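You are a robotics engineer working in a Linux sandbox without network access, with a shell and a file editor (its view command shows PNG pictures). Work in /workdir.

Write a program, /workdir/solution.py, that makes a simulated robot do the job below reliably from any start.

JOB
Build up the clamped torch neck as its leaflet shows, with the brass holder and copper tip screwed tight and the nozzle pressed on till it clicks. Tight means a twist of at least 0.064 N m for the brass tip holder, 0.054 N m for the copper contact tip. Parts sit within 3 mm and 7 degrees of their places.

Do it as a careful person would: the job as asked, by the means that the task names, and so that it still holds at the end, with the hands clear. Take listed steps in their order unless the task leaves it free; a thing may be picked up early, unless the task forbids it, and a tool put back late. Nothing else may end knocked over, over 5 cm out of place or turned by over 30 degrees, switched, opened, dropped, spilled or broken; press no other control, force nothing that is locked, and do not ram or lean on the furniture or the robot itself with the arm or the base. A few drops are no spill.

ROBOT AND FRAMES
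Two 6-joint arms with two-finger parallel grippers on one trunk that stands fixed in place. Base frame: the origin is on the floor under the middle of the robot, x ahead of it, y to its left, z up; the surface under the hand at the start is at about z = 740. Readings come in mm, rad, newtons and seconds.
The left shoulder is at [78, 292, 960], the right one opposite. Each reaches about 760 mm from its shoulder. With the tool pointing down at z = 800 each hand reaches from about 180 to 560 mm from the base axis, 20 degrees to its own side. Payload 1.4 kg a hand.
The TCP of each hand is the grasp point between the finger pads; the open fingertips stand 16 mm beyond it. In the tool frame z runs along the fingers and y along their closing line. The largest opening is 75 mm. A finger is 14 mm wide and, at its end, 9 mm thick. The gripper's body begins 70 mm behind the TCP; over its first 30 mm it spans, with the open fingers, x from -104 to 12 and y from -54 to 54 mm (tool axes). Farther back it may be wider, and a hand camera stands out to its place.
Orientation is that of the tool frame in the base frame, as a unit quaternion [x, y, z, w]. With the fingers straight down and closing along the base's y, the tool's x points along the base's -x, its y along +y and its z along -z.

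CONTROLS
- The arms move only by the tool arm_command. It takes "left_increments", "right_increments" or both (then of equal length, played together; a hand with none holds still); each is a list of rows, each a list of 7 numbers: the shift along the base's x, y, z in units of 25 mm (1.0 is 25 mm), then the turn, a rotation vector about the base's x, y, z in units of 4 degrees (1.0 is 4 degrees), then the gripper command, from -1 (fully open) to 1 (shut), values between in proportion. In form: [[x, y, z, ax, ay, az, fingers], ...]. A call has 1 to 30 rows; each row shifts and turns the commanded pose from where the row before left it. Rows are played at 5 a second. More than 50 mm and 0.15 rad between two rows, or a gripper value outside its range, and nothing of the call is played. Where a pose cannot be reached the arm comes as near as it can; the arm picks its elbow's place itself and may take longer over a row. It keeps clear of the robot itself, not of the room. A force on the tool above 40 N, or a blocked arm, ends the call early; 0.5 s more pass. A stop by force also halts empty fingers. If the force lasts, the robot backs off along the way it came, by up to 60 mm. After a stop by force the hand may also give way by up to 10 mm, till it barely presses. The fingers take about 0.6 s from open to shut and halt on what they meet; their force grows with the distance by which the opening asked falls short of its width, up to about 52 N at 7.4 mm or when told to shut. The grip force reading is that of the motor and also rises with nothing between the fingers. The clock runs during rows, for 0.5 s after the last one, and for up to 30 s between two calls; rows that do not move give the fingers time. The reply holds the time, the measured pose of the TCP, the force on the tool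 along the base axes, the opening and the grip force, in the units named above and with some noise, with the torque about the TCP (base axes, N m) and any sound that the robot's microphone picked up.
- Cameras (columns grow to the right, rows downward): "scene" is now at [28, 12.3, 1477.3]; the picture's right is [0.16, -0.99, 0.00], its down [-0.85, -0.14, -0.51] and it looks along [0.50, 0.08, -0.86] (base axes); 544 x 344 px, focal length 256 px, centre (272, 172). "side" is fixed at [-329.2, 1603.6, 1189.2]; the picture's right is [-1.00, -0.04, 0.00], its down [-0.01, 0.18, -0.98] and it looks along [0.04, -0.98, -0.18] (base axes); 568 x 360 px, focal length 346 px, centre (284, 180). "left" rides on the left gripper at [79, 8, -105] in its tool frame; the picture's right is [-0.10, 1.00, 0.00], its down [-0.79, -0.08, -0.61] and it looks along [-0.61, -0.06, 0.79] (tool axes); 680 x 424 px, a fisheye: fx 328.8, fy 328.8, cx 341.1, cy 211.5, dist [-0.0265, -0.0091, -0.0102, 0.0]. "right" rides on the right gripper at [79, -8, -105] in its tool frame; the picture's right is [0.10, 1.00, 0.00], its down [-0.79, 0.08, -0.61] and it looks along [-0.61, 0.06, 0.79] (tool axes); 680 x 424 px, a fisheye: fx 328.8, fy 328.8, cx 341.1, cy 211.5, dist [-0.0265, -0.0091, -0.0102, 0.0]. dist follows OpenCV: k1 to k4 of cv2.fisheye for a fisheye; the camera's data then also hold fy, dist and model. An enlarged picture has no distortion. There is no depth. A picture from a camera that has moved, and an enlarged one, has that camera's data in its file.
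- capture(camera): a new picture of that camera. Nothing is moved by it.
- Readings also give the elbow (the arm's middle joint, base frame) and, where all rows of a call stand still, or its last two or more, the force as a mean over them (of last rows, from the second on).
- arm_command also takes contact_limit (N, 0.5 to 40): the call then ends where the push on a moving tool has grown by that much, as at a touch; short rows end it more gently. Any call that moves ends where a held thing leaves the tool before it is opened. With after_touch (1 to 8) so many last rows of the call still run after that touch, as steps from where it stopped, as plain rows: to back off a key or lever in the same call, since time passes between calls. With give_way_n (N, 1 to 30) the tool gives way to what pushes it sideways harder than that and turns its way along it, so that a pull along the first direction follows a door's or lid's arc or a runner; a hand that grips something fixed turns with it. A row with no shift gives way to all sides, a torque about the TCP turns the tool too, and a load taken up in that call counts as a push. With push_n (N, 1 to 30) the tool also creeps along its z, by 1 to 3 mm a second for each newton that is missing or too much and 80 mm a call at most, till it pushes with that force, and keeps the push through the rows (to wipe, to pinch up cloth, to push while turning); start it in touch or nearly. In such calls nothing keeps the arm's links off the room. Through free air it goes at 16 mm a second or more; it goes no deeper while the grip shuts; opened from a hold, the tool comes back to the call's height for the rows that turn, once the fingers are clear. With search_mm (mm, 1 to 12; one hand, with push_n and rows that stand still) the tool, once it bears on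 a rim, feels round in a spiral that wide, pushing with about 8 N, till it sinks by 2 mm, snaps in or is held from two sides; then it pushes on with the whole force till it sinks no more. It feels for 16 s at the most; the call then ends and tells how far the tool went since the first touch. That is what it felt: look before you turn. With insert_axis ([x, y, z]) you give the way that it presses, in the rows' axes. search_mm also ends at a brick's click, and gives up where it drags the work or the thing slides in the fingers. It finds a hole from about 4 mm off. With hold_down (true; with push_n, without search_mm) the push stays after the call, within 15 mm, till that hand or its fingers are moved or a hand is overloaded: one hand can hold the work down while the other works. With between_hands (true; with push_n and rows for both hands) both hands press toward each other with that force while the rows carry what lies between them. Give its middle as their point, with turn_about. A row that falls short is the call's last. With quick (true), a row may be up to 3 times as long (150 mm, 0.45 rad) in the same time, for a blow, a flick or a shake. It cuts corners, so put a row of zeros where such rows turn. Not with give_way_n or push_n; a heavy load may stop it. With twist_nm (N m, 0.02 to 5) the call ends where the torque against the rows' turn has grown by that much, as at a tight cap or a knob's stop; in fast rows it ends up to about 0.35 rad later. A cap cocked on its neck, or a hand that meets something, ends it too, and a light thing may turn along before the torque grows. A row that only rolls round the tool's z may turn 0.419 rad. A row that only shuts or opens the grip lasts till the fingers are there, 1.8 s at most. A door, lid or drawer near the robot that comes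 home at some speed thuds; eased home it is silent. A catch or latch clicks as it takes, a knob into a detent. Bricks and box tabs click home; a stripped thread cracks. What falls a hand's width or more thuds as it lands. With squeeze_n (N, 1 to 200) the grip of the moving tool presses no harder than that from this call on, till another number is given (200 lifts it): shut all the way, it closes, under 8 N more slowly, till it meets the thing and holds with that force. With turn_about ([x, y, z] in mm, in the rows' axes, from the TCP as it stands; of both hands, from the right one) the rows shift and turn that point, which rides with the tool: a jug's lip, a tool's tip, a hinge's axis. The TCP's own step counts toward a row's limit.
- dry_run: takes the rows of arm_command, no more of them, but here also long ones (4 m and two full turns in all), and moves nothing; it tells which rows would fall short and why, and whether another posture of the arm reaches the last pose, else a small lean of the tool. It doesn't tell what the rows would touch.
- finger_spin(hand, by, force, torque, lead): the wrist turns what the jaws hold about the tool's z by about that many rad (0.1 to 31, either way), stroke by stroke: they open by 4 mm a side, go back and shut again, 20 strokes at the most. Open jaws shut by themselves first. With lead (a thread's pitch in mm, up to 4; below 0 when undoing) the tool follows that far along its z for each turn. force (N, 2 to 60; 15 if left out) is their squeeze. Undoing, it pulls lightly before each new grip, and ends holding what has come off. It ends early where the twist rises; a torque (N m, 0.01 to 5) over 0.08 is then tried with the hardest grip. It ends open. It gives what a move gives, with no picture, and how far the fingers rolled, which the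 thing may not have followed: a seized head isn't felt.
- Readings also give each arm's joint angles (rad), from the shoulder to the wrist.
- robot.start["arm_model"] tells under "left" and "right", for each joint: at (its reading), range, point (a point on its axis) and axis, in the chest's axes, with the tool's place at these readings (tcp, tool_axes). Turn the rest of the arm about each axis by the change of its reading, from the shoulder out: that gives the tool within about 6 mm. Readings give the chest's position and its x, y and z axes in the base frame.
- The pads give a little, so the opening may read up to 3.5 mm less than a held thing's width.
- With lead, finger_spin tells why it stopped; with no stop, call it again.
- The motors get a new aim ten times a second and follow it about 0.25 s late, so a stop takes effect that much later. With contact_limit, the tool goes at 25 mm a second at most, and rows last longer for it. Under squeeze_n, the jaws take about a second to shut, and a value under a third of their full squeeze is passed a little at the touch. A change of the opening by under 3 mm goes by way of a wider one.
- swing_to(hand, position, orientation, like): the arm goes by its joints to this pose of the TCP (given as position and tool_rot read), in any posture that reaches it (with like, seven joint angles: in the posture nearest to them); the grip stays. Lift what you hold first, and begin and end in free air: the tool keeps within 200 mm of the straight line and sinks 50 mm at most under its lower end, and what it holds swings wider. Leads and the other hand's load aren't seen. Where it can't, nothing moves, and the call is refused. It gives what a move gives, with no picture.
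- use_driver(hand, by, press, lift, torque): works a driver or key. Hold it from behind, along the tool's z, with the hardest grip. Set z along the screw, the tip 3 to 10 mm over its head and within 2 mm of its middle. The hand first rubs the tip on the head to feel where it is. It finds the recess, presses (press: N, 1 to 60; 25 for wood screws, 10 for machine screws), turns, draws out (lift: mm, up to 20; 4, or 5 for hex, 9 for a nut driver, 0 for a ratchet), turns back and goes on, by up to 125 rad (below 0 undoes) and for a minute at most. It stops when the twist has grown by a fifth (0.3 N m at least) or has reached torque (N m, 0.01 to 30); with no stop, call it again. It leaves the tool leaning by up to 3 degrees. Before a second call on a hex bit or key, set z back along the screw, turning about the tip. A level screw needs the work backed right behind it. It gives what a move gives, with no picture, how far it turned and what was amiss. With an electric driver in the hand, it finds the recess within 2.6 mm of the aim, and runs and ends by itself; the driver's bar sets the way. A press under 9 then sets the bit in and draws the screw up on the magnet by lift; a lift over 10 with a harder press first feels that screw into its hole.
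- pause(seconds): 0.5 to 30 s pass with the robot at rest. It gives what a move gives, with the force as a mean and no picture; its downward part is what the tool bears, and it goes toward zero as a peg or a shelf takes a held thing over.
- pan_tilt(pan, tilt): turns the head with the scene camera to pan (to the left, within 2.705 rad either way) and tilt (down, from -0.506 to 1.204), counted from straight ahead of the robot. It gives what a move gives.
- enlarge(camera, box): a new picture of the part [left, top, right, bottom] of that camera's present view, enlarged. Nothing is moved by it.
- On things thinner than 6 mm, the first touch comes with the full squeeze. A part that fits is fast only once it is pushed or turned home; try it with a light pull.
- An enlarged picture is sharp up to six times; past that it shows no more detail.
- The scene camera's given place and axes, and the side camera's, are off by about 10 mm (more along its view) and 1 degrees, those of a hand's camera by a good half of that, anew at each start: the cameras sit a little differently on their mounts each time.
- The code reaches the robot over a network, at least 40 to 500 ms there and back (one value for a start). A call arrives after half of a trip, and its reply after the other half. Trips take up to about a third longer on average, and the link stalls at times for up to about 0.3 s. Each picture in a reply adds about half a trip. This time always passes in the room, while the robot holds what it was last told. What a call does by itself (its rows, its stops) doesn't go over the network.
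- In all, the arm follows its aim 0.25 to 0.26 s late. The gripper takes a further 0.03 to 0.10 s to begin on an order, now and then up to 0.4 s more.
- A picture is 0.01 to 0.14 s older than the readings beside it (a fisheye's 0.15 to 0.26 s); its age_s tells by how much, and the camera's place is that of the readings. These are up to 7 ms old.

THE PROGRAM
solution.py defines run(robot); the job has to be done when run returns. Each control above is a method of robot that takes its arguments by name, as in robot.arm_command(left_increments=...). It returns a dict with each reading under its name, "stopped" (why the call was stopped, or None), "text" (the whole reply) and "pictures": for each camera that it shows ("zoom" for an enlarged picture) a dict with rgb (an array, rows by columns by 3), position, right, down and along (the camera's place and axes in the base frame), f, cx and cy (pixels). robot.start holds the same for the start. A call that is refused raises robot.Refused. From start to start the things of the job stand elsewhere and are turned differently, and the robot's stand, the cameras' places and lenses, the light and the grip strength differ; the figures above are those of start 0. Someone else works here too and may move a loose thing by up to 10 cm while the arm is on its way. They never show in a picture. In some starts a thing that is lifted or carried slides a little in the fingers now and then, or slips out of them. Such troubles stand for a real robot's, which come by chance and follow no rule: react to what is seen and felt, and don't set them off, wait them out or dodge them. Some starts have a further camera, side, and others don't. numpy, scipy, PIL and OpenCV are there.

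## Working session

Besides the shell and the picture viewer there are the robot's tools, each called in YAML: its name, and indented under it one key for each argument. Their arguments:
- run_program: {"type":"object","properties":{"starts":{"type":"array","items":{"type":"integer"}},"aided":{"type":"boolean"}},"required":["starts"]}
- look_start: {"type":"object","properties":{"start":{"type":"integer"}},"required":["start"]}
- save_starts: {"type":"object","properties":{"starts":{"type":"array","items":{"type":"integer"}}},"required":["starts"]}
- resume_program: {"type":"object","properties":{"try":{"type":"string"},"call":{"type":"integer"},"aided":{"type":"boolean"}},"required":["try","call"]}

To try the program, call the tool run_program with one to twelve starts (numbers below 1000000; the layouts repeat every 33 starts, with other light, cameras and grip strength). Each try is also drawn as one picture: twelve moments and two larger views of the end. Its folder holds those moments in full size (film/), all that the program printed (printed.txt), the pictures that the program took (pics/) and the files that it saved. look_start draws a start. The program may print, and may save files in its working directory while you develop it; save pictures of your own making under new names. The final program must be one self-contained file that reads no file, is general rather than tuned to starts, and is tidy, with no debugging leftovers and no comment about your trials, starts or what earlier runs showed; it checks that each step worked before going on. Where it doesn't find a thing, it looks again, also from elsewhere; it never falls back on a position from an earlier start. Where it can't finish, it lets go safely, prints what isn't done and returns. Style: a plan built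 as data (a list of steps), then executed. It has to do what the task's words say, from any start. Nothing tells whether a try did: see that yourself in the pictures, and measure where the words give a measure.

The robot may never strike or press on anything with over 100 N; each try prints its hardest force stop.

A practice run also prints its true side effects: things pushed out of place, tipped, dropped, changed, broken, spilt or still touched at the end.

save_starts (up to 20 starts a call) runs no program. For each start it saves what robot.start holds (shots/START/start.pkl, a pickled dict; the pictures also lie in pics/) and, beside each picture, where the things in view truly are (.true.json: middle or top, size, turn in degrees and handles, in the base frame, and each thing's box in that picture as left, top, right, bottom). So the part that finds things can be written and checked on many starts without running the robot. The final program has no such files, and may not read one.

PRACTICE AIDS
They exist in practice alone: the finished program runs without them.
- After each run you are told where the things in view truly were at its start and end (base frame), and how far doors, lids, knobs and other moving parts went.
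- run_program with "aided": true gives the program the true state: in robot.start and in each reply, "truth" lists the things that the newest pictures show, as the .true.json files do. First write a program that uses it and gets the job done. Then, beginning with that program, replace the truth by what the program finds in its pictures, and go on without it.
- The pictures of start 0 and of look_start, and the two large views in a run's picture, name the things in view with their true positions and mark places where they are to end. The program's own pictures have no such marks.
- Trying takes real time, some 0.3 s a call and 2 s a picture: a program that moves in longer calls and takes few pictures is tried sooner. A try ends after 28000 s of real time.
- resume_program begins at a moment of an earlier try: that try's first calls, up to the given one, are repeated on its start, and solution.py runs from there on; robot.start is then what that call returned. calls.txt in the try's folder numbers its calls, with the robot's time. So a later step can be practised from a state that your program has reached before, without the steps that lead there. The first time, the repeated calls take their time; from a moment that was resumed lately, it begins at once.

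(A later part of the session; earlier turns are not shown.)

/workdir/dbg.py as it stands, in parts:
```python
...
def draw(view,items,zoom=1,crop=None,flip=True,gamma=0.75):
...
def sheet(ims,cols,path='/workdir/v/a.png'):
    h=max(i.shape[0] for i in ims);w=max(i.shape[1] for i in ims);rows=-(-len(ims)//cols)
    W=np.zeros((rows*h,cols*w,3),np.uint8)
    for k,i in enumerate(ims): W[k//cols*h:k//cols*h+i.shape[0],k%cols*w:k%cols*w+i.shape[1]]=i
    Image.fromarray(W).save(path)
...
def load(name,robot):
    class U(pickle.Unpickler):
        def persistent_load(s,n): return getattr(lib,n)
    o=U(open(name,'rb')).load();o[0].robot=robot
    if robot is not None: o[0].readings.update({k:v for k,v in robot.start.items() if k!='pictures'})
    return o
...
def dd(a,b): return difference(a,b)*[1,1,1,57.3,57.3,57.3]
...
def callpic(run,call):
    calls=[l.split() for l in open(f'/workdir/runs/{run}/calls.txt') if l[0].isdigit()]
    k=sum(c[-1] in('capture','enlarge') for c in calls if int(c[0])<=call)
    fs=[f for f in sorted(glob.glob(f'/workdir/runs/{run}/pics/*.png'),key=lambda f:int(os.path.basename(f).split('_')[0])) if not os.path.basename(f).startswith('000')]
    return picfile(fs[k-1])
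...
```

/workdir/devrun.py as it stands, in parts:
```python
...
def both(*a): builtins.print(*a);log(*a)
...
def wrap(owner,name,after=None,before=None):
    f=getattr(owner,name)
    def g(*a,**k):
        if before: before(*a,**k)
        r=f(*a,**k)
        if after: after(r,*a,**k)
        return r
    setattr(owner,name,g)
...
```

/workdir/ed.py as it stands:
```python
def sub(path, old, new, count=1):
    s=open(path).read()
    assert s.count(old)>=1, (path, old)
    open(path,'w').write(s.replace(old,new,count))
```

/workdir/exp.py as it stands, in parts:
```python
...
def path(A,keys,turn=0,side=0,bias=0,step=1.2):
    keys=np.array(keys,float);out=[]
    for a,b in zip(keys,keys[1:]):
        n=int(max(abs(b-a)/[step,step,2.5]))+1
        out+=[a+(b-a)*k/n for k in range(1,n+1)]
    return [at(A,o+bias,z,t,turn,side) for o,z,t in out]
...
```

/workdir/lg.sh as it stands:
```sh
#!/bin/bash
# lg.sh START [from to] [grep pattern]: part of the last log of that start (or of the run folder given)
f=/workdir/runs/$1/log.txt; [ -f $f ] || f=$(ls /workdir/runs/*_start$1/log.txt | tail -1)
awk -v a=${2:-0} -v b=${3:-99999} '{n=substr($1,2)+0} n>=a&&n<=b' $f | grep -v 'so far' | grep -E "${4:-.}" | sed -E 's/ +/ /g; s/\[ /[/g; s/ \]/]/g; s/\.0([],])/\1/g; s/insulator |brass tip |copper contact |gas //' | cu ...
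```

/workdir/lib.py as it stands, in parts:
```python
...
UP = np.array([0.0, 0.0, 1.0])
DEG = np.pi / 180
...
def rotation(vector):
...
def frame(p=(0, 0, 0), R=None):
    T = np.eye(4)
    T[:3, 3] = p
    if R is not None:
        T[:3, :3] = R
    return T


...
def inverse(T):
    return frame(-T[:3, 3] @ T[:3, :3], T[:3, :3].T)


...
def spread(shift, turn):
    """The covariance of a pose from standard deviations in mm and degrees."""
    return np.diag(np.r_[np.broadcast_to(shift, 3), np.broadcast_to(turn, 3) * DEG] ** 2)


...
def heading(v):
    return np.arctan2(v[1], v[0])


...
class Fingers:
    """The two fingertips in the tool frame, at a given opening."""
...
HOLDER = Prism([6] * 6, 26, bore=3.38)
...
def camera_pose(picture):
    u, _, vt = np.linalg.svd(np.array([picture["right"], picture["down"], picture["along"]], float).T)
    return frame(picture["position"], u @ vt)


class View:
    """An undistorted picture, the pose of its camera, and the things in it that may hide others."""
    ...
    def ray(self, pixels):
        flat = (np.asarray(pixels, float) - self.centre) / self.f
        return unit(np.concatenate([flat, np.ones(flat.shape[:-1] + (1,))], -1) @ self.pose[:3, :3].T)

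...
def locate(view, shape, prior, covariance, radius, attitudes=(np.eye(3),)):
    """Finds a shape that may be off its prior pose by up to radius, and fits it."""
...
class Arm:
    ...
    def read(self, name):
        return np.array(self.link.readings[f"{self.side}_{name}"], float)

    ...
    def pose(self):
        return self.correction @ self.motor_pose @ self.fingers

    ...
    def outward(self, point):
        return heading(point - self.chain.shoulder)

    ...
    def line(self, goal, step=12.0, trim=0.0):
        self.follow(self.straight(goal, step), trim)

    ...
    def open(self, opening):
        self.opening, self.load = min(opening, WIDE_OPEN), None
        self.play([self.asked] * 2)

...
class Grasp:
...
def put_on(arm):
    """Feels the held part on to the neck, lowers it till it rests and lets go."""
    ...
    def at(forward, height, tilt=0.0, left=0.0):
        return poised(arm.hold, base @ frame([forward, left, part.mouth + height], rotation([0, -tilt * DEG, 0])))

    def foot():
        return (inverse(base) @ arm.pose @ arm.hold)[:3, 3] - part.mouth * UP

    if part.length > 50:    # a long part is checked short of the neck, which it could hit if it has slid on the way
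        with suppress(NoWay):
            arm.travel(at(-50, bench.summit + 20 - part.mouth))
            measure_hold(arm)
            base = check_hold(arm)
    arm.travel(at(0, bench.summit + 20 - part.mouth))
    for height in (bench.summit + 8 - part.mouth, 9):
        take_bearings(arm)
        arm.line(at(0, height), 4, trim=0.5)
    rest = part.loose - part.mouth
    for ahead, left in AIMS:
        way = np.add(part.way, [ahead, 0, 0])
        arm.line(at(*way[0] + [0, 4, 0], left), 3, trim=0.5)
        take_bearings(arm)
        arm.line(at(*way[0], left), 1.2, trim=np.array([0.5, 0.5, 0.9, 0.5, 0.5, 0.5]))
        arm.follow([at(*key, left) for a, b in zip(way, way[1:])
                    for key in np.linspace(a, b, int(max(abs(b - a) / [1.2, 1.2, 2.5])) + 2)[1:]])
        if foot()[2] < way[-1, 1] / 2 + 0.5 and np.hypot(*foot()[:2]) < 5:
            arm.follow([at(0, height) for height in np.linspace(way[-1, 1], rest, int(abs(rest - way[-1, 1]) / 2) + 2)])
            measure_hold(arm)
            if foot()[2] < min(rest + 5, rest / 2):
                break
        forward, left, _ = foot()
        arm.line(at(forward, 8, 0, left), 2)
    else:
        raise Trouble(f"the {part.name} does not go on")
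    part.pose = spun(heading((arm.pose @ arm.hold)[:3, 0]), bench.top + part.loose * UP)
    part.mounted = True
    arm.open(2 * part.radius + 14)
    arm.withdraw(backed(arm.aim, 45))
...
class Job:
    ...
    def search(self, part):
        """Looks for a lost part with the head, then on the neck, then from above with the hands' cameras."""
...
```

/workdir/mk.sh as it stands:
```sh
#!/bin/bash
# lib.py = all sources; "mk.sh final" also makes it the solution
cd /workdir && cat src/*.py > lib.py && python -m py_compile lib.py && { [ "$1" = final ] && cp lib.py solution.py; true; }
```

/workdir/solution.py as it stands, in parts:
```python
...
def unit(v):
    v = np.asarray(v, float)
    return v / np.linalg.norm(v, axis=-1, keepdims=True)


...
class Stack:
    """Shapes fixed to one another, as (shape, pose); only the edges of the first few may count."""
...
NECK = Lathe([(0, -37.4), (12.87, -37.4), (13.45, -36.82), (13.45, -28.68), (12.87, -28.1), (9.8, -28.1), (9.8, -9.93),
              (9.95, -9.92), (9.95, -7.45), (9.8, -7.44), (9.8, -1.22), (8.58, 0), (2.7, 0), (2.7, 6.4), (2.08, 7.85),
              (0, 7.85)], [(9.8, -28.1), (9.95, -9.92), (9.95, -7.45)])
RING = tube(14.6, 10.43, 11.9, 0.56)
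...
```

```bash
cd /workdir && cat > t38.py <<'E'
from dbg import *
import time
run='066_start243'
def view(c):
    p=callpic(run,c);return View(p,camera_pose(p))
mount=frame([79,-8,-105],np.array([[0.10,1.0,0],[-0.79,0.08,-0.61],[-0.61,0.06,0.79]]).T)
u,_,vt=np.linalg.svd(mount[:3,:3]);mount[:3,:3]=u@vt
ims=[]
for c in (417,423,427,432,460,465):
    w=view(c);tool=w.pose@inverse(mount)
    ff=locate(w,Fingers(10.6),tool,spread(6,0.3),14)
    w.blockers=[(Fingers(10.6),ff.pose)]
    print(c,'fingers %.2f'%ff.score,dd(ff.pose,tool))
    if c==417: continue
    out=[]
    for d in (126,129,132,135,138,141):
        pr=frame(w.eye+w.ray([680-322,680-490])*d,rotation(heading(w.pose[:3,2])*UP+55*DEG*UP))
        f=locate(w,HOLDER,pr,spread(1.5,[2.5,2.5,10]),3,[rotation(a*DEG*UP) for a in(0,20,-20)])
        out.append(f)
        print('   from',d,'-> d %.1f s %.2f'%(np.linalg.norm(f.pose[:3,3]-w.eye),f.score),np.degrees(f.pose[:2,2]),np.degrees(heading(f.pose[:3,0])).round(1),'in fingers',(inverse(ff.pose)@f.pose)[:3,3])
    if c==460: ims+=[draw(w,[(HOLDER,f.pose),(Fingers(10.6),ff.pose)]) for f in out]
sheet(ims,3)
E
python t38.py
```

```text
417 fingers 0.74 [ 4.64  0.87  8.94 -0.17 -0.28  0.07]
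423 fingers 0.76 [-5.03 -7.44  1.35 -0.2   0.12 -0.2 ]
   from 126 -> d 126.3 s 0.58 [ 0.11 -0.53] 81.5 in fingers [14.55 -0.74 12.12]
   from 129 -> d 131.0 s 0.64 [1.62 0.25] 84.8 in fingers [12.29 -0.42 16.2 ]
   from 132 -> d 132.7 s 0.66 [ 0.65 -0.3 ] 89.8 in fingers [11.37  0.16 17.6 ]
   from 135 -> d 138.2 s 0.85 [2.36 0.71] 86.3 in fingers [ 8.67  0.11 22.38]
   from 138 -> d 138.3 s 0.86 [2.32 0.69] 86.3 in fingers [ 8.61  0.11 22.48]
   from 141 -> d 138.4 s 0.86 [2.27 0.67] 86.3 in fingers [ 8.54  0.12 22.58]
427 fingers 0.76 [-2.93 -6.36  1.66 -0.23  0.15 -0.19]
   from 126 -> d 126.4 s 0.52 [ 0.33 -1.3 ] 85.9 in fingers [15.52  0.03  9.99]
   from 129 -> d 130.8 s 0.70 [3.43 1.12] 88.2 in fingers [13.17 -0.12 13.78]
   from 132 -> d 132.4 s 0.61 [ 0.5  -0.43] 90.2 in fingers [12.51  0.12 15.15]
   from 135 -> d 138.3 s 0.88 [2.28 0.61] 86.4 in fingers [ 9.6   0.05 20.3 ]
   from 138 -> d 138.4 s 0.88 [2.24 0.6 ] 86.4 in fingers [ 9.52  0.06 20.43]
   from 141 -> d 138.6 s 0.88 [2.19 0.58] 86.4 in fingers [ 9.45  0.06 20.55]
432 fingers 0.71 [-2.77 -5.93  2.26 -0.17 -0.02  0.11]
   from 126 -> d 125.0 s 0.56 [-0.12 -0.48] 62.7 in fingers [16.96 -2.98  8.65]
   from 129 -> d 130.7 s 0.66 [ 0.82 -0.05] 84.4 in fingers [14.2  -0.85 13.56]
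   from 132 -> d 136.6 s 0.81 [1.43 0.18] 85.5 in fingers [11.24 -0.4  18.63]
   from 135 -> d 138.3 s 0.88 [1.62 0.52] 86.2 in fingers [10.37 -0.34 20.12]
   from 138 -> d 138.4 s 0.88 [1.58 0.5 ] 86.3 in fingers [10.3  -0.33 20.24]
   from 141 -> d 138.6 s 0.89 [1.52 0.48] 86.3 in fingers [10.23 -0.33 20.35]
460 fingers 0.70 [-2.62 -5.88  2.29 -0.2   0.01  0.1 ]
   from 126 -> d 125.2 s 0.49 [ 0.4 -0.2] 63.2 in fingers [16.75 -2.95  8.65]
   from 129 -> d 130.6 s 0.65 [0.95 0.05] 84.8 in fingers [14.26 -0.85 13.42]
   from 132 -> d 136.5 s 0.81 [1.59 0.26] 86.0 in fingers [11.29 -0.38 18.5 ]
   from 135 -> d 138.3 s 0.88 [1.74 0.61] 86.6 in fingers [10.4  -0.33 20.02]
   from 138 -> d 138.4 s 0.88 [1.7 0.6] 86.6 in fingers [10.33 -0.32 20.14]
   from 141 -> d 138.6 s 0.89 [1.65 0.59] 86.6 in fingers [10.26 -0.32 20.25]
465 fingers 0.75 [-3.03 -6.47  1.51 -0.14  0.13 -0.23]
   from 126 -> d 124.7 s 0.58 [0.58 0.02] 63.3 in fingers [16.13 -2.67  8.65]
   from 129 -> d 131.0 s 0.59 [-0.12 -0.4 ] 85.2 in fingers [13.21 -0.49 14.2 ]
   from 132 -> d 131.9 s 0.60 [-0.12 -0.37] 85.6 in fingers [12.79 -0.42 14.92]
   from 135 -> d 138.2 s 0.80 [0.9  0.22] 86.7 in fingers [ 9.64  0.05 20.34]
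   from 138 -> d 138.5 s 0.82 [0.62 0.09] 86.7 in fingers [ 9.45  0.06 20.63]
   from 141 -> d 138.7 s 0.80 [ 0.45 -0.01] 86.7 in fingers [ 9.32  0.06 20.83]
```

```bash
cd /workdir && cat > t39.py <<'E'
from dbg import *
run='066_start243'
def view(c):
    p=callpic(run,c);return View(p,camera_pose(p))
ims=[]
ringstack=Stack([(NECK,frame()),(RING,frame(-28*UP))],1)
for c,px in ((422,None),(426,None),(431,None),(445,None),(459,None)):
    v=view(c)
    n0=locate(v,Stack(ringstack.members) if hasattr(ringstack,'members') else ringstack,frame(v.eye+v.ray([680-350,680-180])*135),spread(15,4),25)
    n0=locate(v,ringstack,n0.pose,spread(6,3),8)
    s=unit(n0.pose[:3,3]-v.eye);d0=np.linalg.norm(n0.pose[:3,3]-v.eye)
    print(c,'free d %.1f s %.2f'%(d0,n0.score),n0.pose[:3,3],np.degrees(n0.pose[:2,2]))
    for off in (-6,-3,0,3,5,7,9):
      for tilt in (0,):
        pr=frame(v.eye+s*(d0+off),rotation(tilt*DEG*v.pose[:3,0])@n0.pose[:3,:3])
        f=locate(v,ringstack,pr,spread(1.6,0.5),5.4)
        print('   off',off,'tilt',tilt,'-> %.1f s %.2f'%(np.linalg.norm(f.pose[:3,3]-v.eye)-d0,f.score),np.degrees(f.pose[:2,2]))
        if c==431 and off in(0,5,9): ims.append(draw(v,[(ringstack,f.pose)]))
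sheet(ims,3)
E
sed -n 269,291p solution.py; python t39.py
```

```text
class Stack:
    """Shapes fixed to one another, as (shape, pose); only the edges of the first few may count."""

    def __init__(self, members, shown=None):
        self.members, self.shown = [(shape, pose, inverse(pose)) for shape, pose in members], shown

    def hides(self, points, eye, skip=None):
        return np.any([shape.hides(carry(back, points), carry(back, eye)) & (shape is not skip)
                       for shape, _, back in self.members], 0)

    def edges(self, eye, step):
        found = []
        for shape, pose, back in self.members[:self.shown]:
            points, directions = shape.edges(carry(back, eye), step)
            points, directions = carry(pose, points), directions @ pose[:3, :3].T
            seen = ~self.hides(points, eye, shape) if len(self.members) > 1 else slice(None)
            found.append((points[seen], directions[seen]))
        return joined(found)


PLATE = Plate()
BOARD = Prism([160, 28, 160, 28], 12, stride=4)
STAND = Prism([122, 440, 122, 440], 64)Traceback (most recent call last):
  File "/workdir/t39.py", line 9, in <module>
    n0=locate(v,Stack(ringstack.members) if hasattr(ringstack,'members') else ringstack,frame(v.eye+v.ray([680-350,680-180])*135),spread(15,4),25)
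                ~~~~~^^^^^^^^^^^^^^^^^^^
  File "/workdir/lib.py", line 273, in __init__
    self.members, self.shown = [(shape, pose, inverse(pose)) for shape, pose in members], shown
                                                                 ^^^^^^^^^^^
ValueError: too many values to unpack (expected 2)
```

```bash
cd /workdir && sed -i "s/Stack(ringstack.members) if hasattr(ringstack,'members') else ringstack/Stack([(NECK,frame()),(RING,frame(-28*UP))])/" t39.py && python t39.py
```

```text
422 free d 137.3 s 0.85 [527.25 -61.61 879.99] [ 0.96 -0.38]
   off -6 tilt 0 -> -2.1 s 0.74 [ 0.87 -0.01]
   off -3 tilt 0 -> -0.1 s 0.84 [ 0.91 -0.41]
   off 0 tilt 0 -> 0.0 s 0.84 [ 0.97 -0.38]
   off 3 tilt 0 -> 0.1 s 0.84 [ 1.01 -0.37]
   off 5 tilt 0 -> 3.2 s 0.83 [1.   0.11]
   off 7 tilt 0 -> 3.3 s 0.83 [1.01 0.14]
   off 9 tilt 0 -> 3.4 s 0.81 [1.06 0.17]
426 free d 133.2 s 0.84 [527.74 -61.26 880.65] [ 0.78 -0.48]
   off -6 tilt 0 -> -1.1 s 0.78 [ 0.66 -0.51]
   off -3 tilt 0 -> -0.9 s 0.82 [ 0.74 -0.46]
   off 0 tilt 0 -> -0.0 s 0.85 [ 0.78 -0.52]
   off 3 tilt 0 -> 0.1 s 0.83 [ 0.8  -0.52]
   off 5 tilt 0 -> 2.0 s 0.78 [ 0.79 -0.37]
   off 7 tilt 0 -> 3.3 s 0.76 [ 0.79 -0.1 ]
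   off 9 tilt 0 -> 3.3 s 0.76 [ 0.82 -0.08]
431 free d 138.0 s 0.75 [530.73 -59.32 880.22] [2.15 0.83]
   off -6 tilt 0 -> -4.8 s 0.75 [2.2  0.91]
   off -3 tilt 0 -> -4.6 s 0.74 [2.23 0.93]
   off 0 tilt 0 -> -0.0 s 0.75 [2.15 0.83]
   off 3 tilt 0 -> 0.1 s 0.73 [2.15 0.85]
   off 5 tilt 0 -> 0.2 s 0.73 [2.16 0.86]
   off 7 tilt 0 -> 0.3 s 0.72 [2.16 0.87]
   off 9 tilt 0 -> 0.4 s 0.70 [2.18 0.89]
445 free d 133.1 s 0.81 [526.06 -59.18 880.72] [ 0.77 -0.37]
   off -6 tilt 0 -> -0.4 s 0.77 [ 0.67 -0.45]
   off -3 tilt 0 -> -0.2 s 0.79 [ 0.7  -0.42]
   off 0 tilt 0 -> -0.0 s 0.80 [ 0.74 -0.39]
   off 3 tilt 0 -> 2.6 s 0.84 [ 0.82 -0.29]
   off 5 tilt 0 -> 2.7 s 0.83 [ 0.82 -0.28]
   off 7 tilt 0 -> 4.0 s 0.79 [ 0.75 -0.05]
   off 9 tilt 0 -> 4.1 s 0.80 [ 0.78 -0.04]
459 free d 136.8 s 0.73 [529.54 -57.26 880.69] [1.97 0.8 ]
   off -6 tilt 0 -> -4.7 s 0.74 [1.99 0.78]
   off -3 tilt 0 -> -4.5 s 0.72 [2.08 0.84]
   off 0 tilt 0 -> 0.0 s 0.73 [1.97 0.81]
   off 3 tilt 0 -> 0.1 s 0.73 [1.98 0.82]
   off 5 tilt 0 -> 0.2 s 0.73 [1.99 0.82]
   off 7 tilt 0 -> 0.3 s 0.72 [2.01 0.86]
   off 9 tilt 0 -> 0.3 s 0.70 [2.02 0.88]
```

```bash
cd /workdir && W=200 ./lg.sh 056_start87 108 135; python - <<'E'
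import glob,re,collections,numpy as np
S=collections.defaultdict(list)
for f in sorted(glob.glob('/workdir/runs/04[4-9]*/log.txt')+glob.glob('/workdir/runs/05*/log.txt')+glob.glob('/workdir/runs/060*/log.txt')):
    L=open(f).read().split('\n');last=None;n=0;part=None
    for l in L:
        m=re.search(r'foot \[(.*?)\] miss',l)
        if m: last=np.array(m[1].split(),float);n+=1
        m=re.search(r'see (.*?) held .*rel \[(.*?)\]',l)
        if m: part=m[1];rel=np.array(m[2].split(),float)
        if ' plan ' in l: n=0;last=None
        m=re.search(r'see (.*?) on ',l)
        if m and last is not None and m[1]==part:
            S[part].append((np.hypot(*rel[:2]),n,f.split('/')[-2]));last=None
for k,v in S.items():
    o=np.array([x[0] for x in v]);n=collections.Counter(x[1] for x in v)
    print(k,len(v),np.percentile(o,[50,75,90,95,99,100]).round(1),sorted(n.items()),[(x[2],round(x[0],1)) for x in v if x[0]>2.5])
E
```

```text
[108 172s] see holder held [-0.42 0.21 -0.02 0.11 0.2 0.15] 0.86 212 | rel [-69.62 -14.57 -108.96] gap 10.6 ([487, 62, 786], 5, 1, [773, 799])
[110 178s] travel l [0.44 0.53 1.49 0.3 1.6 0.01] shift [0. 0. 0.]
[112 180s] neck l [-0.31 -1.36 0.19 0.06 0.04 -0.01] 0.86 319
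[113 180s] see holder held [0.03 -0.01 -0.02 0.09 0.22 -0.06] 0.80 212 | rel [-0.67 -0.32 27.54] gap 10.6 ([556, 74, 923], 6, 0, [910, 936])
[114 183s] foot [-0.86 0.25 15.97 0.35 0.06] miss [-0.54 0.54 -0.01] F [-0.3 -1. 0.3]
[116 184s] neck l [-0.02 -0.42 -0.15 0.09 0.04 0.01] 0.92 317
[117 184s] see holder held [0.02 -0.01 -0. -0.03 0.02 0.14] 0.88 212 | rel [-1.04 -0.18 16.4] gap 10.6 ([556, 74, 912], 6, 0, [899, 925])
[118 188s] foot [-0.14 -1.27 16.42 0.24 0.13] miss [-0.52 -1.08 -0.42] F [0.7 -0.1 -0.3]
[119 189s] foot [-3.29 0.41 13.92 0.37 -0.01] miss [0.04 0.43 -0.91] F [5.2 -3.9 -1.2]
[121 190s] neck l [0.36 0.28 0.36 0.12 -0.03 -0.01] 0.91 319
[122 190s] see holder held [0. 0. 0. 0.01 -0. -0.] 0.90 212 | rel [-3.39 1.16 12.85] gap 10.6 ([554, 76, 909], 6, 0, [896, 922])
[123 194s] foot [-2.99 0.22 11.83 -0. 0.01] miss [0.1 0.21 0.98] F [1.7 -1.1 0.2]
[124 197s] foot [-1.36 -0.02 2.28 0.38 -0.05] miss [-1.11 0.45 0.44] F [-2.4 0.8 2.7]
[125 198s] foot [-1.43 0.57 2.54 0.28 -0.08] miss [-0.98 1.01 -0.44] F [-0.3 0.6 2.8]
[127 199s] see holder held [0.03 0. -0. 0.02 -0.03 0.03] 0.90 212 | rel [-1.04 1.1 2.54] gap 10.6 ([556, 75, 899], 6, 0, [886, 912])
[132 206s] neck l [0.22 0.51 -0.1 -0. -0.01 0.03] 0.90 276
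[133 206s] see holder on [-1.23 0.6 0.76 -0.01 -0.01 0.03] 0.83 306 | rel [-1.23 0.6 3.76] gap 27.9 ([556, 75, 899], 6, 0, [886, 912])
[133 206s] STEP 4 real 219
[133 206s] wrench lean 45
[134 206s] neck l [0.29 0.49 -0.11 -0. -0.03 0.03] 0.91 279
[135 206s] see holder on [-1.3 0.64 0.47 0. 0.01 -0.] 0.84 306 | rel [-1.3 0.64 3.78] gap 27.9 ([556, 75, 899], 6, 0, [886, 912])
insulator ring 80 [0.9 1.2 1.6 1.8 2.2 3. ] [(6, 80)] [('046_start74', np.float64(3.0))]
brass tip holder 82 [1.2 1.5 1.6 1.9 2.2 2.3] [(6, 73), (10, 8), (26, 1)] []
gas diffuser 76 [0.7 1.1 1.9 2.1 2.4 2.6] [(6, 76)] [('056_start97', np.float64(2.6))]
copper contact tip 74 [0.6 0.8 1.1 1.2 1.3 1.3] [(6, 67), (10, 5), (11, 1), (14, 1)] []
nozzle 70 [0.8 1.1 1.3 1.5 1.9 2.1] [(6, 65), (10, 1), (11, 4)] []
```

```bash
cd /workdir && diff -r src old/src_v4final && python - <<'E'
from ed import sub
sub('src/k_work.py','''    def foot():
        return (inverse(base) @ arm.pose @ arm.hold)[:3, 3] - part.mouth * UP

''','''    def foot():
        return (inverse(base) @ arm.pose @ arm.hold)[:3, 3] - part.mouth * UP

    def caught():
        """Whether the sunken part is on its place, not beside it: if it seems off the axis, it goes no further off."""
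        offset = foot()[:2]
        if np.hypot(*offset) < 3:
            return True
        further = offset + 7 * unit(offset)
        arm.line(at(further[0], rest, 0, further[1]), 1.2)
        if math.dist(foot()[:2], offset) > 4:
            return False
        arm.line(at(offset[0], rest, 0, offset[1]), 1.2)
        return True

''')
sub('src/k_work.py','''            if foot()[2] < min(rest + 5, rest / 2):
''','''            if foot()[2] < min(rest + 5, rest / 2) and caught():
''')
E
./mk.sh && diff lib.py old/final_v4.py; cat > bias.sol <<'E'
import sys,os; sys.path.insert(0,'/workdir')
import devrun,lib,numpy as np
BIAS=[4.7,-4.7,6.0,-3.8,3.8,-5.5]
def run(robot):
    b=BIAS[int(os.getcwd().split('start')[-1])%6]
    devrun.both('BIAS',b)
    def after(r,arm,*a,**k):
        if r and arm.load is not None and arm.load.shape is lib.HOLDER:
            h=arm.outward(arm.bench.top);arm.shift=arm.shift-b*np.array([np.cos(h),np.sin(h),0])
    devrun.wrap(lib,'sight_neck',after)
    devrun.run(robot,steps=[0,1,2,3])
E
cp bias.sol solution.py
```

```text
1829,1840d1828
<     def caught():
<         """Whether the sunken part is on its place, not beside it: if it seems off the axis, it goes no further off."""
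<         offset = foot()[:2]
<         if np.hypot(*offset) < 3:
<             return True
<         further = offset + 7 * unit(offset)
<         arm.line(at(further[0], rest, 0, further[1]), 1.2)
<         if math.dist(foot()[:2], offset) > 4:
<             return False
<         arm.line(at(offset[0], rest, 0, offset[1]), 1.2)
<         return True
< 
1861c1849
<             if foot()[2] < min(rest + 5, rest / 2) and caught():
---
>             if foot()[2] < min(rest + 5, rest / 2):
```

run_program:
  starts: [300,301,302,303,304,305,306,307,308,309,310,311]
  aided: true

```text
start 300: the program ran to its end; ended at 749 s after 431 calls; force stops 0; side effects: none; picture: runs/067_start300/film.png
truly, at the start (base frame, mm): insulator ring middle [345.0, -116.0, 746.0], turned 172.0 degrees; gas diffuser middle [326.0, 32.0, 752.0], turned -40.0 degrees; brass tip holder middle [494.0, -77.0, 753.0], turned 115.0 degrees; copper contact tip middle [362.0, -170.0, 757.0], turned 173.0 degrees; conical nozzle middle [486.0, 16.0, 778.0], turned -179.0 degrees; yellow control lead middle [407.0, -370.0, 745.0]; yellow plug middle [523.0, -340.0, 749.0], turned -90.0 degrees; black power lead middle [408.0, -505.0, 746.0]; yellow plug middle [523.0, -400.0, 749.0], turned -90.0 degrees; blue peg board middle [455.0, -63.0, 753.0], turned -80.0 degrees; black plug middle [523.0, -475.0, 751.0], turned -90.0 degrees; black plug middle [523.0, -535.0, 751.0], turned -90.0 degrees
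truly, at the end (base frame, mm): insulator ring middle [557.0, -25.0, 861.0], turned 171.0 degrees; gas diffuser middle [326.0, 32.0, 752.0], turned -40.0 degrees; brass tip holder middle [657.0, -32.0, 753.0], turned 64.0 degrees; copper contact tip middle [362.0, -170.0, 757.0], turned 173.0 degrees; conical nozzle middle [486.0, 16.0, 778.0], turned -179.0 degrees; yellow control lead middle [407.0, -370.0, 745.0]; black power lead middle [408.0, -505.0, 746.0]; black plug middle [523.0, -475.0, 751.0], turned -90.0 degrees; yellow plug middle [523.0, -400.0, 749.0], turned -90.0 degrees; yellow plug middle [523.0, -340.0, 749.0], turned -90.0 degrees; black plug middle [523.0, -535.0, 751.0], turned -90.0 degrees; red plug middle [523.0, -610.0, 748.0], turned -90.0 degrees; blue peg board middle [455.0, -63.0, 753.0], turned -80.0 degrees
BIAS 4.7
Trouble: the brass tip holder is not on the neck.
Trouble: the brass tip holder is nowhere to be seen.
Trouble: the brass tip holder is nowhere to be seen.
Trouble: the brass tip holder is nowhere to be seen.
ABORTED

start 301: the program ran to its end; ended at 202 s after 144 calls; force stops 0; side effects: none; picture: runs/067_start301/film.png
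truly, at the start (base frame, mm): insulator ring middle [327.0, -151.0, 746.0], turned -155.0 degrees; gas diffuser middle [482.0, -207.0, 752.0], turned -54.0 degrees; brass tip holder middle [333.0, 147.0, 753.0], turned -125.0 degrees; copper contact tip middle [533.0, 55.0, 757.0], turned 137.0 degrees; conical nozzle middle [427.0, 134.0, 778.0], turned -172.0 degrees; yellow control lead middle [407.0, -370.0, 745.0]; yellow plug middle [523.0, -340.0, 749.0], turned -90.0 degrees; black power lead middle [408.0, -505.0, 746.0]; yellow plug middle [523.0, -400.0, 749.0], turned -90.0 degrees; black plug middle [523.0, -475.0, 751.0], turned -90.0 degrees; blue peg board middle [406.0, -45.0, 753.0], turned -90.0 degrees; black plug middle [523.0, -535.0, 751.0], turned -90.0 degrees
truly, at the end (base frame, mm): insulator ring middle [556.0, -25.0, 861.0], turned 161.0 degrees; gas diffuser middle [482.0, -207.0, 752.0], turned -54.0 degrees; brass tip holder middle [556.0, -25.0, 899.0], turned 180.0 degrees; copper contact tip middle [533.0, 55.0, 757.0], turned 137.0 degrees; conical nozzle middle [427.0, 134.0, 778.0], turned -172.0 degrees; blue peg board middle [406.0, -45.0, 753.0], turned -90.0 degrees; leaflet middle [762.0, -59.0, 873.0], turned -99.0 degrees; yellow plug middle [523.0, -340.0, 749.0], turned -90.0 degrees; yellow control lead middle [407.0, -370.0, 745.0]; yellow plug middle [523.0, -400.0, 749.0], turned -90.0 degrees
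BIAS -4.7
ALL DONE real 289 s, 144 calls

start 302: the program ran to its end; ended at 668 s after 411 calls; force stops 0; side effects: none; picture: runs/067_start302/film.png
truly, at the start (base frame, mm): insulator ring middle [492.0, 225.0, 746.0], turned -125.0 degrees; gas diffuser middle [492.0, 44.0, 752.0], turned 151.0 degrees; brass tip holder middle [462.0, 100.0, 753.0], turned -180.0 degrees; copper contact tip middle [441.0, -86.0, 757.0], turned 150.0 degrees; conical nozzle middle [319.0, 116.0, 778.0], turned 14.0 degrees; black power lead middle [408.0, -305.0, 746.0]; black plug middle [523.0, -275.0, 751.0], turned -90.0 degrees; black plug middle [523.0, -335.0, 751.0], turned -90.0 degrees; yellow control lead middle [407.0, -170.0, 745.0]; yellow plug middle [523.0, -200.0, 749.0], turned -90.0 degrees; red plug middle [523.0, -410.0, 748.0], turned -90.0 degrees; yellow plug middle [523.0, -140.0, 749.0], turned -90.0 degrees; blue peg board middle [406.0, 155.0, 753.0], turned -90.0 degrees
truly, at the end (base frame, mm): insulator ring middle [556.0, 175.0, 861.0], turned -139.0 degrees; gas diffuser middle [492.0, 44.0, 752.0], turned 151.0 degrees; brass tip holder middle [617.0, 161.0, 746.0], turned 158.0 degrees; copper contact tip middle [441.0, -86.0, 757.0], turned 150.0 degrees; conical nozzle middle [319.0, 116.0, 778.0], turned 14.0 degrees; yellow control lead middle [407.0, -170.0, 745.0]; black power lead middle [408.0, -305.0, 746.0]; yellow plug middle [523.0, -200.0, 749.0], turned -90.0 degrees; black plug middle [523.0, -275.0, 751.0], turned -90.0 degrees; yellow plug middle [523.0, -140.0, 749.0], turned -90.0 degrees; black plug middle [523.0, -335.0, 751.0], turned -90.0 degrees; red plug middle [523.0,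 -410.0, 748.0], turned -90.0 degrees; blue peg board middle [406.0, 155.0, 753.0], turned -90.0 degrees
BIAS 6.0
Trouble: the brass tip holder is not on the neck.
Trouble: the brass tip holder is nowhere to be seen.
Trouble: the brass tip holder can be neither gripped nor pushed clear.
Trouble: the brass tip holder is nowhere to be seen.
ABORTED

start 303: the program ran to its end; ended at 177 s after 134 calls; force stops 0; side effects: none; picture: runs/067_start303/film.png
truly, at the start (base frame, mm): insulator ring middle [357.0, -151.0, 754.0], turned -169.0 degrees; gas diffuser middle [309.0, 69.0, 752.0], turned -8.0 degrees; brass tip holder middle [424.0, 60.0, 753.0], turned -175.0 degrees; copper contact tip middle [339.0, -254.0, 757.0], turned 88.0 degrees; conical nozzle middle [284.0, 152.0, 778.0], turned -40.0 degrees; blue peg board middle [368.0, 16.0, 753.0], turned -92.0 degrees; yellow control lead middle [357.0, -320.0, 745.0]; yellow plug middle [473.0, -290.0, 749.0], turned -90.0 degrees; yellow plug middle [473.0, -350.0, 749.0], turned -90.0 degrees; black power lead middle [358.0, -455.0, 746.0]
truly, at the end (base frame, mm): insulator ring middle [507.0, 25.0, 861.0], turned -73.0 degrees; gas diffuser middle [309.0, 69.0, 752.0], turned -8.0 degrees; brass tip holder middle [506.0, 25.0, 899.0], turned -174.0 degrees; copper contact tip middle [339.0, -254.0, 757.0], turned 88.0 degrees; conical nozzle middle [284.0, 152.0, 778.0], turned -40.0 degrees; blue peg board middle [368.0, 16.0, 753.0], turned -92.0 degrees; leaflet middle [687.0, 2.0, 873.0], turned -77.0 degrees; yellow plug middle [473.0, -290.0, 749.0], turned -90.0 degrees; yellow control lead middle [357.0, -320.0, 745.0]; yellow plug middle [473.0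, -350.0, 749.0], turned -90.0 degrees
BIAS -3.8
ALL DONE real 282 s, 134 calls

start 304: the program ran to its end; ended at 195 s after 148 calls; force stops 0; side effects: none; picture: runs/067_start304/film.png
truly, at the start (base frame, mm): insulator ring middle [340.0, 24.0, 746.0], turned -92.0 degrees; gas diffuser middle [472.0, -124.0, 752.0], turned 175.0 degrees; brass tip holder middle [337.0, -213.0, 753.0], turned 180.0 degrees; copper contact tip middle [355.0, 78.0, 757.0], turned -46.0 degrees; conical nozzle middle [486.0, 99.0, 778.0], turned 34.0 degrees; yellow control lead middle [407.0, -370.0, 745.0]; yellow plug middle [523.0, -340.0, 749.0], turned -90.0 degrees; black power lead middle [408.0, -505.0, 746.0]; yellow plug middle [523.0, -400.0, 749.0], turned -90.0 degrees; black plug middle [523.0, -475.0, 751.0], turned -90.0 degrees; blue peg board middle [406.0, -45.0, 753.0], turned -90.0 degrees; black plug middle [523.0, -535.0, 751.0], turned -90.0 degrees
truly, at the end (base frame, mm): insulator ring middle [556.0, -24.0, 861.0], turned -107.0 degrees; gas diffuser middle [472.0, -124.0, 752.0], turned 175.0 degrees; brass tip holder middle [556.0, -25.0, 899.0], turned -122.0 degrees; copper contact tip middle [355.0, 78.0, 757.0], turned -46.0 degrees; conical nozzle middle [486.0, 99.0, 778.0], turned 34.0 degrees; blue peg board middle [406.0, -45.0, 753.0], turned -90.0 degrees; leaflet middle [812.0, -76.0, 873.0], turned -101.0 degrees; yellow plug middle [523.0, -340.0, 749.0], turned -90.0 degrees; yellow control lead middle [407.0, -370.0, 745.0]; yellow plug middle [523.0, -400.0, 749.0], turned -90.0 degrees
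BIAS 3.8
ALL DONE real 284 s, 148 calls

start 305: the program ran to its end; ended at 190 s after 104 calls; force stops 0; side effects: th ring is still touched; picture: runs/067_start305/film.png
truly, at the start (base frame, mm): insulator ring middle [401.0, 63.0, 753.0], turned 15.0 degrees; gas diffuser middle [371.0, 44.0, 750.0], turned -130.0 degrees; brass tip holder middle [563.0, 71.0, 753.0], turned -97.0 degrees; copper contact tip middle [291.0, -100.0, 757.0], turned 93.0 degrees; conical nozzle middle [373.0, 113.0, 778.0], turned 114.0 degrees; yellow control lead middle [168.0, -196.0, 745.0]; yellow plug middle [271.0, -257.0, 749.0], turned -135.0 degrees; blue peg board middle [453.0, 71.0, 753.0], turned -128.0 degrees; yellow plug middle [229.0, -299.0, 749.0], turned -135.0 degrees; black plug middle [176.0, -352.0, 751.0], turned -135.0 degrees; black power lead middle [73.0, -292.0, 746.0]; black plug middle [133.0, -395.0, 751.0], turned -135.0 degrees; leaflet middle [647.0, -212.0, 873.0], turned -116.0 degrees
truly, at the end (base frame, mm): insulator ring middle [109.0, -242.0, 1442.0], turned -54.0 degrees; gas diffuser middle [301.0, -8.0, 750.0], turned -143.0 degrees; brass tip holder middle [563.0, 71.0, 753.0], turned -97.0 degrees; copper contact tip middle [291.0, -100.0, 757.0], turned 93.0 degrees; conical nozzle middle [373.0, 113.0, 778.0], turned 114.0 degrees
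BIAS -5.5
Trouble: the insulator ring lies badly in the fingers.
Trouble: there is no place to put the insulator ring down.
Trouble: there is no place to put the insulator ring down.
Trouble: there is no place to put the insulator ring down.
Trouble: there is no place to put the insulator ring down.
Trouble: there is no place to put the insulator ring down.
Trouble: there is no place to put the insulator ring down.
Trouble: there is no place to put the insulator ring down.
Trouble: there is no place to put the insulator ring down.
Trouble: there is no place to put the insulator ring down.
NOT DONE slide the insulator ring over the neck
Trouble: there is no place to put the insulator ring down.
Trouble: there is no place to put the insulator ring down.
Trouble: there is no place to put the insulator ring down.
Trouble: there is no place to put the insulator ring down.
Trouble: there is no place to put the insulator ring down.
Trouble: there is no place to put the insulator ring down.
Trouble: there is no place to put the insulator ring down.
Trouble: there is no place to put the insulator ring down.
Trouble: there is no place to put the insulator ring down.
Trouble: there is no place to put the insulator ring down.

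start 306: the program ran to its end; ended at 1195 s after 810 calls; force stops 0; side effects: none; picture: runs/067_start306/film.png
truly, at the start (base frame, mm): insulator ring middle [339.0, -51.0, 758.0], turned 114.0 degrees; gas diffuser middle [577.0, 103.0, 752.0], turned -148.0 degrees; brass tip holder middle [390.0, -112.0, 753.0], turned 21.0 degrees; copper contact tip middle [337.0, -186.0, 757.0], turned -94.0 degrees; conical nozzle middle [319.0, 43.0, 778.0], turned -48.0 degrees; yellow plug middle [271.0, -257.0, 749.0], turned -135.0 degrees; yellow plug middle [229.0, -299.0, 749.0], turned -135.0 degrees; yellow control lead middle [168.0, -196.0, 745.0]; blue peg board middle [430.0, 58.0, 753.0], turned -136.0 degrees; black plug middle [176.0, -352.0, 751.0], turned -135.0 degrees; leaflet middle [676.0, -219.0, 873.0], turned -139.0 degrees
truly, at the end (base frame, mm): insulator ring middle [517.0, -57.0, 861.0], turned 100.0 degrees; gas diffuser middle [577.0, 103.0, 752.0], turned -148.0 degrees; brass tip holder middle [655.0, -75.0, 746.0], turned 119.0 degrees; copper contact tip middle [337.0, -186.0, 757.0], turned -94.0 degrees; conical nozzle middle [319.0, 43.0, 778.0], turned -48.0 degrees; yellow control lead middle [168.0, -196.0, 745.0]; yellow plug middle [229.0, -299.0, 749.0], turned -135.0 degrees; black plug middle [176.0, -352.0, 751.0], turned -135.0 degrees; yellow plug middle [271.0, -257.0, 749.0], turned -135.0 degrees; blue peg board middle [430.0, 58.0, 753.0], turned -136.0 degrees
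BIAS 4.7
Trouble: the brass tip holder is not on the neck.
 plan PUSH brass tip holder left [522.19 -64.19 762.67] z[ -0.22 -46.93] yaw 179.7 [-83.68  33.13   0.  ]
Trouble: the brass tip holder does not go on.
Trouble: the brass tip holder is not on the neck.
Trouble: the brass tip holder is nowhere to be seen.
Trouble: the brass tip holder is nowhere to be seen.
Trouble: the brass tip holder is nowhere to be seen.
ABORTED

start 307: the program ran to its end; ended at 191 s after 139 calls; force stops 0; side effects: none; picture: runs/067_start307/film.png
truly, at the start (base frame, mm): insulator ring middle [384.0, 208.0, 746.0], turned 117.0 degrees; gas diffuser middle [427.0, -144.0, 752.0], turned 61.0 degrees; brass tip holder middle [446.0, 76.0, 753.0], turned -21.0 degrees; copper contact tip middle [283.0, -128.0, 757.0], turned -67.0 degrees; conical nozzle middle [362.0, -200.0, 778.0], turned 62.0 degrees; blue peg board middle [356.0, 5.0, 753.0], turned -90.0 degrees; yellow control lead middle [357.0, -320.0, 745.0]; yellow plug middle [473.0, -290.0, 749.0], turned -90.0 degrees; yellow plug middle [473.0, -350.0, 749.0], turned -90.0 degrees; black power lead middle [358.0, -455.0, 746.0]; black plug middle [473.0, -425.0, 751.0], turned -90.0 degrees
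truly, at the end (base frame, mm): insulator ring middle [506.0, 25.0, 861.0], turned 84.0 degrees; gas diffuser middle [427.0, -144.0, 752.0], turned 61.0 degrees; brass tip holder middle [506.0, 25.0, 899.0], turned -62.0 degrees; copper contact tip middle [283.0, -128.0, 757.0], turned -67.0 degrees; conical nozzle middle [362.0, -200.0, 778.0], turned 62.0 degrees; blue peg board middle [356.0, 5.0, 753.0], turned -90.0 degrees; leaflet middle [695.0, -1.0, 873.0], turned -73.0 degrees; yellow plug middle [473.0, -290.0, 749.0], turned -90.0 degrees; yellow control lead middle [357.0, -320.0, 745.0]; yellow plug middle [473.0, -350.0, 749.0], turned -90.0 degrees
BIAS -4.7
ALL DONE real 269 s, 139 calls

start 308: the program ran to its end; ended at 766 s after 458 calls; force stops 0; side effects: none; picture: runs/067_start308/film.png
truly, at the start (base frame, mm): insulator ring middle [542.0, 195.0, 746.0], turned -160.0 degrees; gas diffuser middle [397.0, 74.0, 752.0], turned -80.0 degrees; brass tip holder middle [417.0, -107.0, 765.0], turned 86.0 degrees; conical nozzle middle [286.0, -25.0, 778.0], turned -122.0 degrees; yellow control lead middle [238.0, -196.0, 745.0]; blue peg board middle [430.0, -61.0, 753.0], turned -139.0 degrees; yellow plug middle [342.0, -257.0, 749.0], turned -135.0 degrees; yellow plug middle [299.0, -299.0, 749.0], turned -135.0 degrees; black power lead middle [143.0, -292.0, 746.0]; black plug middle [246.0, -352.0, 751.0], turned -135.0 degrees; black plug middle [204.0, -395.0, 751.0], turned -135.0 degrees
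truly, at the end (base frame, mm): insulator ring middle [588.0, -57.0, 861.0], turned 165.0 degrees; gas diffuser middle [397.0, 74.0, 752.0], turned -80.0 degrees; brass tip holder middle [607.0, -106.0, 746.0], turned -78.0 degrees; copper contact tip middle [578.0, 140.0, 757.0], turned 17.0 degrees; conical nozzle middle [286.0, -25.0, 778.0], turned -122.0 degrees; blue peg board middle [430.0, -61.0, 753.0], turned -139.0 degrees; leaflet middle [694.0, -181.0, 873.0], turned -139.0 degrees; yellow plug middle [342.0, -257.0, 749.0], turned -135.0 degrees; yellow plug middle [299.0, -299.0, 749.0], turned -135.0 degrees; yellow control lead middle [238.0, -196.0, 745.0]; black plug middle [246.0, -352.0, 751.0], turned -135.0 degrees; black power lead middle [143.0, -292.0, 746.0]
BIAS 6.0
Trouble: the brass tip holder is not on the neck.
Trouble: the brass tip holder is not where it was.
Trouble: the brass tip holder is not where it was.
Trouble: the brass tip holder can be neither gripped nor pushed clear.
Trouble: the brass tip holder can be neither gripped nor pushed clear.
Trouble: the brass tip holder can be neither gripped nor pushed clear.
ABORTED

start 309: the program ran to its end; ended at 275 s after 188 calls; force stops 0; side effects: none; picture: runs/067_start309/film.png
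truly, at the start (base frame, mm): insulator ring middle [578.0, 41.0, 746.0], turned -51.0 degrees; gas diffuser middle [465.0, -35.0, 752.0], turned -115.0 degrees; brass tip holder middle [336.0, -61.0, 746.0], turned -132.0 degrees; copper contact tip middle [418.0, 0.0, 757.0], turned -154.0 degrees; conical nozzle middle [313.0, 69.0, 778.0], turned -87.0 degrees; yellow control lead middle [168.0, -196.0, 745.0]; blue peg board middle [375.0, 37.0, 753.0], turned -136.0 degrees; yellow plug middle [271.0, -257.0, 749.0], turned -135.0 degrees; yellow plug middle [229.0, -299.0, 749.0], turned -135.0 degrees; black plug middle [176.0, -352.0, 751.0], turned -135.0 degrees; leaflet middle [617.0, -199.0, 873.0], turned -140.0 degrees
truly, at the end (base frame, mm): 
BIAS -3.8
ALL DONE real 331 s, 188 calls

start 310: the program ran to its end; ended at 288 s after 196 calls; force stops 0; side effects: none; picture: runs/067_start310/film.png
truly, at the start (base frame, mm): insulator ring middle [260.0, -447.0, 746.0], turned 162.0 degrees; gas diffuser middle [388.0, -110.0, 752.0], turned -143.0 degrees; brass tip holder middle [525.0, -177.0, 753.0], turned -5.0 degrees; copper contact tip middle [523.0, -245.0, 757.0], turned -134.0 degrees; conical nozzle middle [362.0, -331.0, 778.0], turned 110.0 degrees; yellow control lead middle [132.0, -443.0, 745.0]; yellow plug middle [236.0, -505.0, 749.0], turned -135.0 degrees; blue peg board middle [361.0, -213.0, 753.0], turned -135.0 degrees; yellow plug middle [193.0, -547.0, 749.0], turned -135.0 degrees; black plug middle [140.0, -600.0, 751.0], turned -135.0 degrees; black power lead middle [37.0, -539.0, 746.0]; black plug middle [98.0, -642.0, 751.0], turned -135.0 degrees; leaflet middle [619.0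, -490.0, 873.0], turned -136.0 degrees
truly, at the end (base frame, mm): insulator ring middle [482.0, -304.0, 861.0], turned -94.0 degrees; gas diffuser middle [388.0, -110.0, 752.0], turned -143.0 degrees; brass tip holder middle [482.0, -305.0, 899.0], turned -30.0 degrees; copper contact tip middle [523.0, -245.0, 757.0], turned -134.0 degrees; conical nozzle middle [362.0, -331.0, 778.0], turned 110.0 degrees; blue peg board middle [361.0, -213.0, 753.0], turned -135.0 degrees; leaflet middle [619.0, -490.0, 873.0], turned -136.0 degrees; yellow plug middle [236.0, -505.0, 749.0], turned -135.0 degrees; yellow control lead middle [132.0, -443.0, 745.0]; yellow plug middle [193.0, -547.0, 749.0], turned -135.0 degrees
BIAS 3.8
ALL DONE real 354 s, 196 calls

start 311: the program ran to its end; ended at 511 s after 293 calls; force stops 0; side effects: none; picture: runs/067_start311/film.png
truly, at the start (base frame, mm): insulator ring middle [575.0, 217.0, 746.0], turned 26.0 degrees; gas diffuser middle [311.0, -51.0, 752.0], turned 0.0 degrees; brass tip holder middle [498.0, -65.0, 753.0], turned 174.0 degrees; copper contact tip middle [494.0, 187.0, 757.0], turned 40.0 degrees; conical nozzle middle [379.0, 82.0, 778.0], turned 75.0 degrees; yellow control lead middle [238.0, -196.0, 745.0]; yellow plug middle [342.0, -257.0, 749.0], turned -135.0 degrees; yellow plug middle [299.0, -299.0, 749.0], turned -135.0 degrees; blue peg board middle [467.0, 35.0, 753.0], turned -135.0 degrees; black power lead middle [143.0, -292.0, 746.0]; black plug middle [246.0, -352.0, 751.0], turned -135.0 degrees; black plug middle [204.0, -395.0, 751.0], turned -135.0 degrees
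truly, at the end (base frame, mm): insulator ring middle [588.0, -57.0, 861.0], turned -7.0 degrees; gas diffuser middle [311.0, -51.0, 752.0], turned 0.0 degrees; brass tip holder middle [588.0, -57.0, 899.0], turned 175.0 degrees; copper contact tip middle [494.0, 187.0, 757.0], turned 40.0 degrees; conical nozzle middle [379.0, 82.0, 778.0], turned 75.0 degrees; blue peg board middle [467.0, 35.0, 753.0], turned -135.0 degrees; leaflet middle [708.0, -227.0, 873.0], turned -125.0 degrees; yellow plug middle [342.0, -257.0, 749.0], turned -135.0 degrees; yellow plug middle [299.0, -299.0, 749.0], turned -135.0 degrees; yellow control lead middle [238.0, -196.0, 745.0]
BIAS -5.5
Trouble: the insulator ring is not where it was.
ALL DONE real 561 s, 293 calls
```

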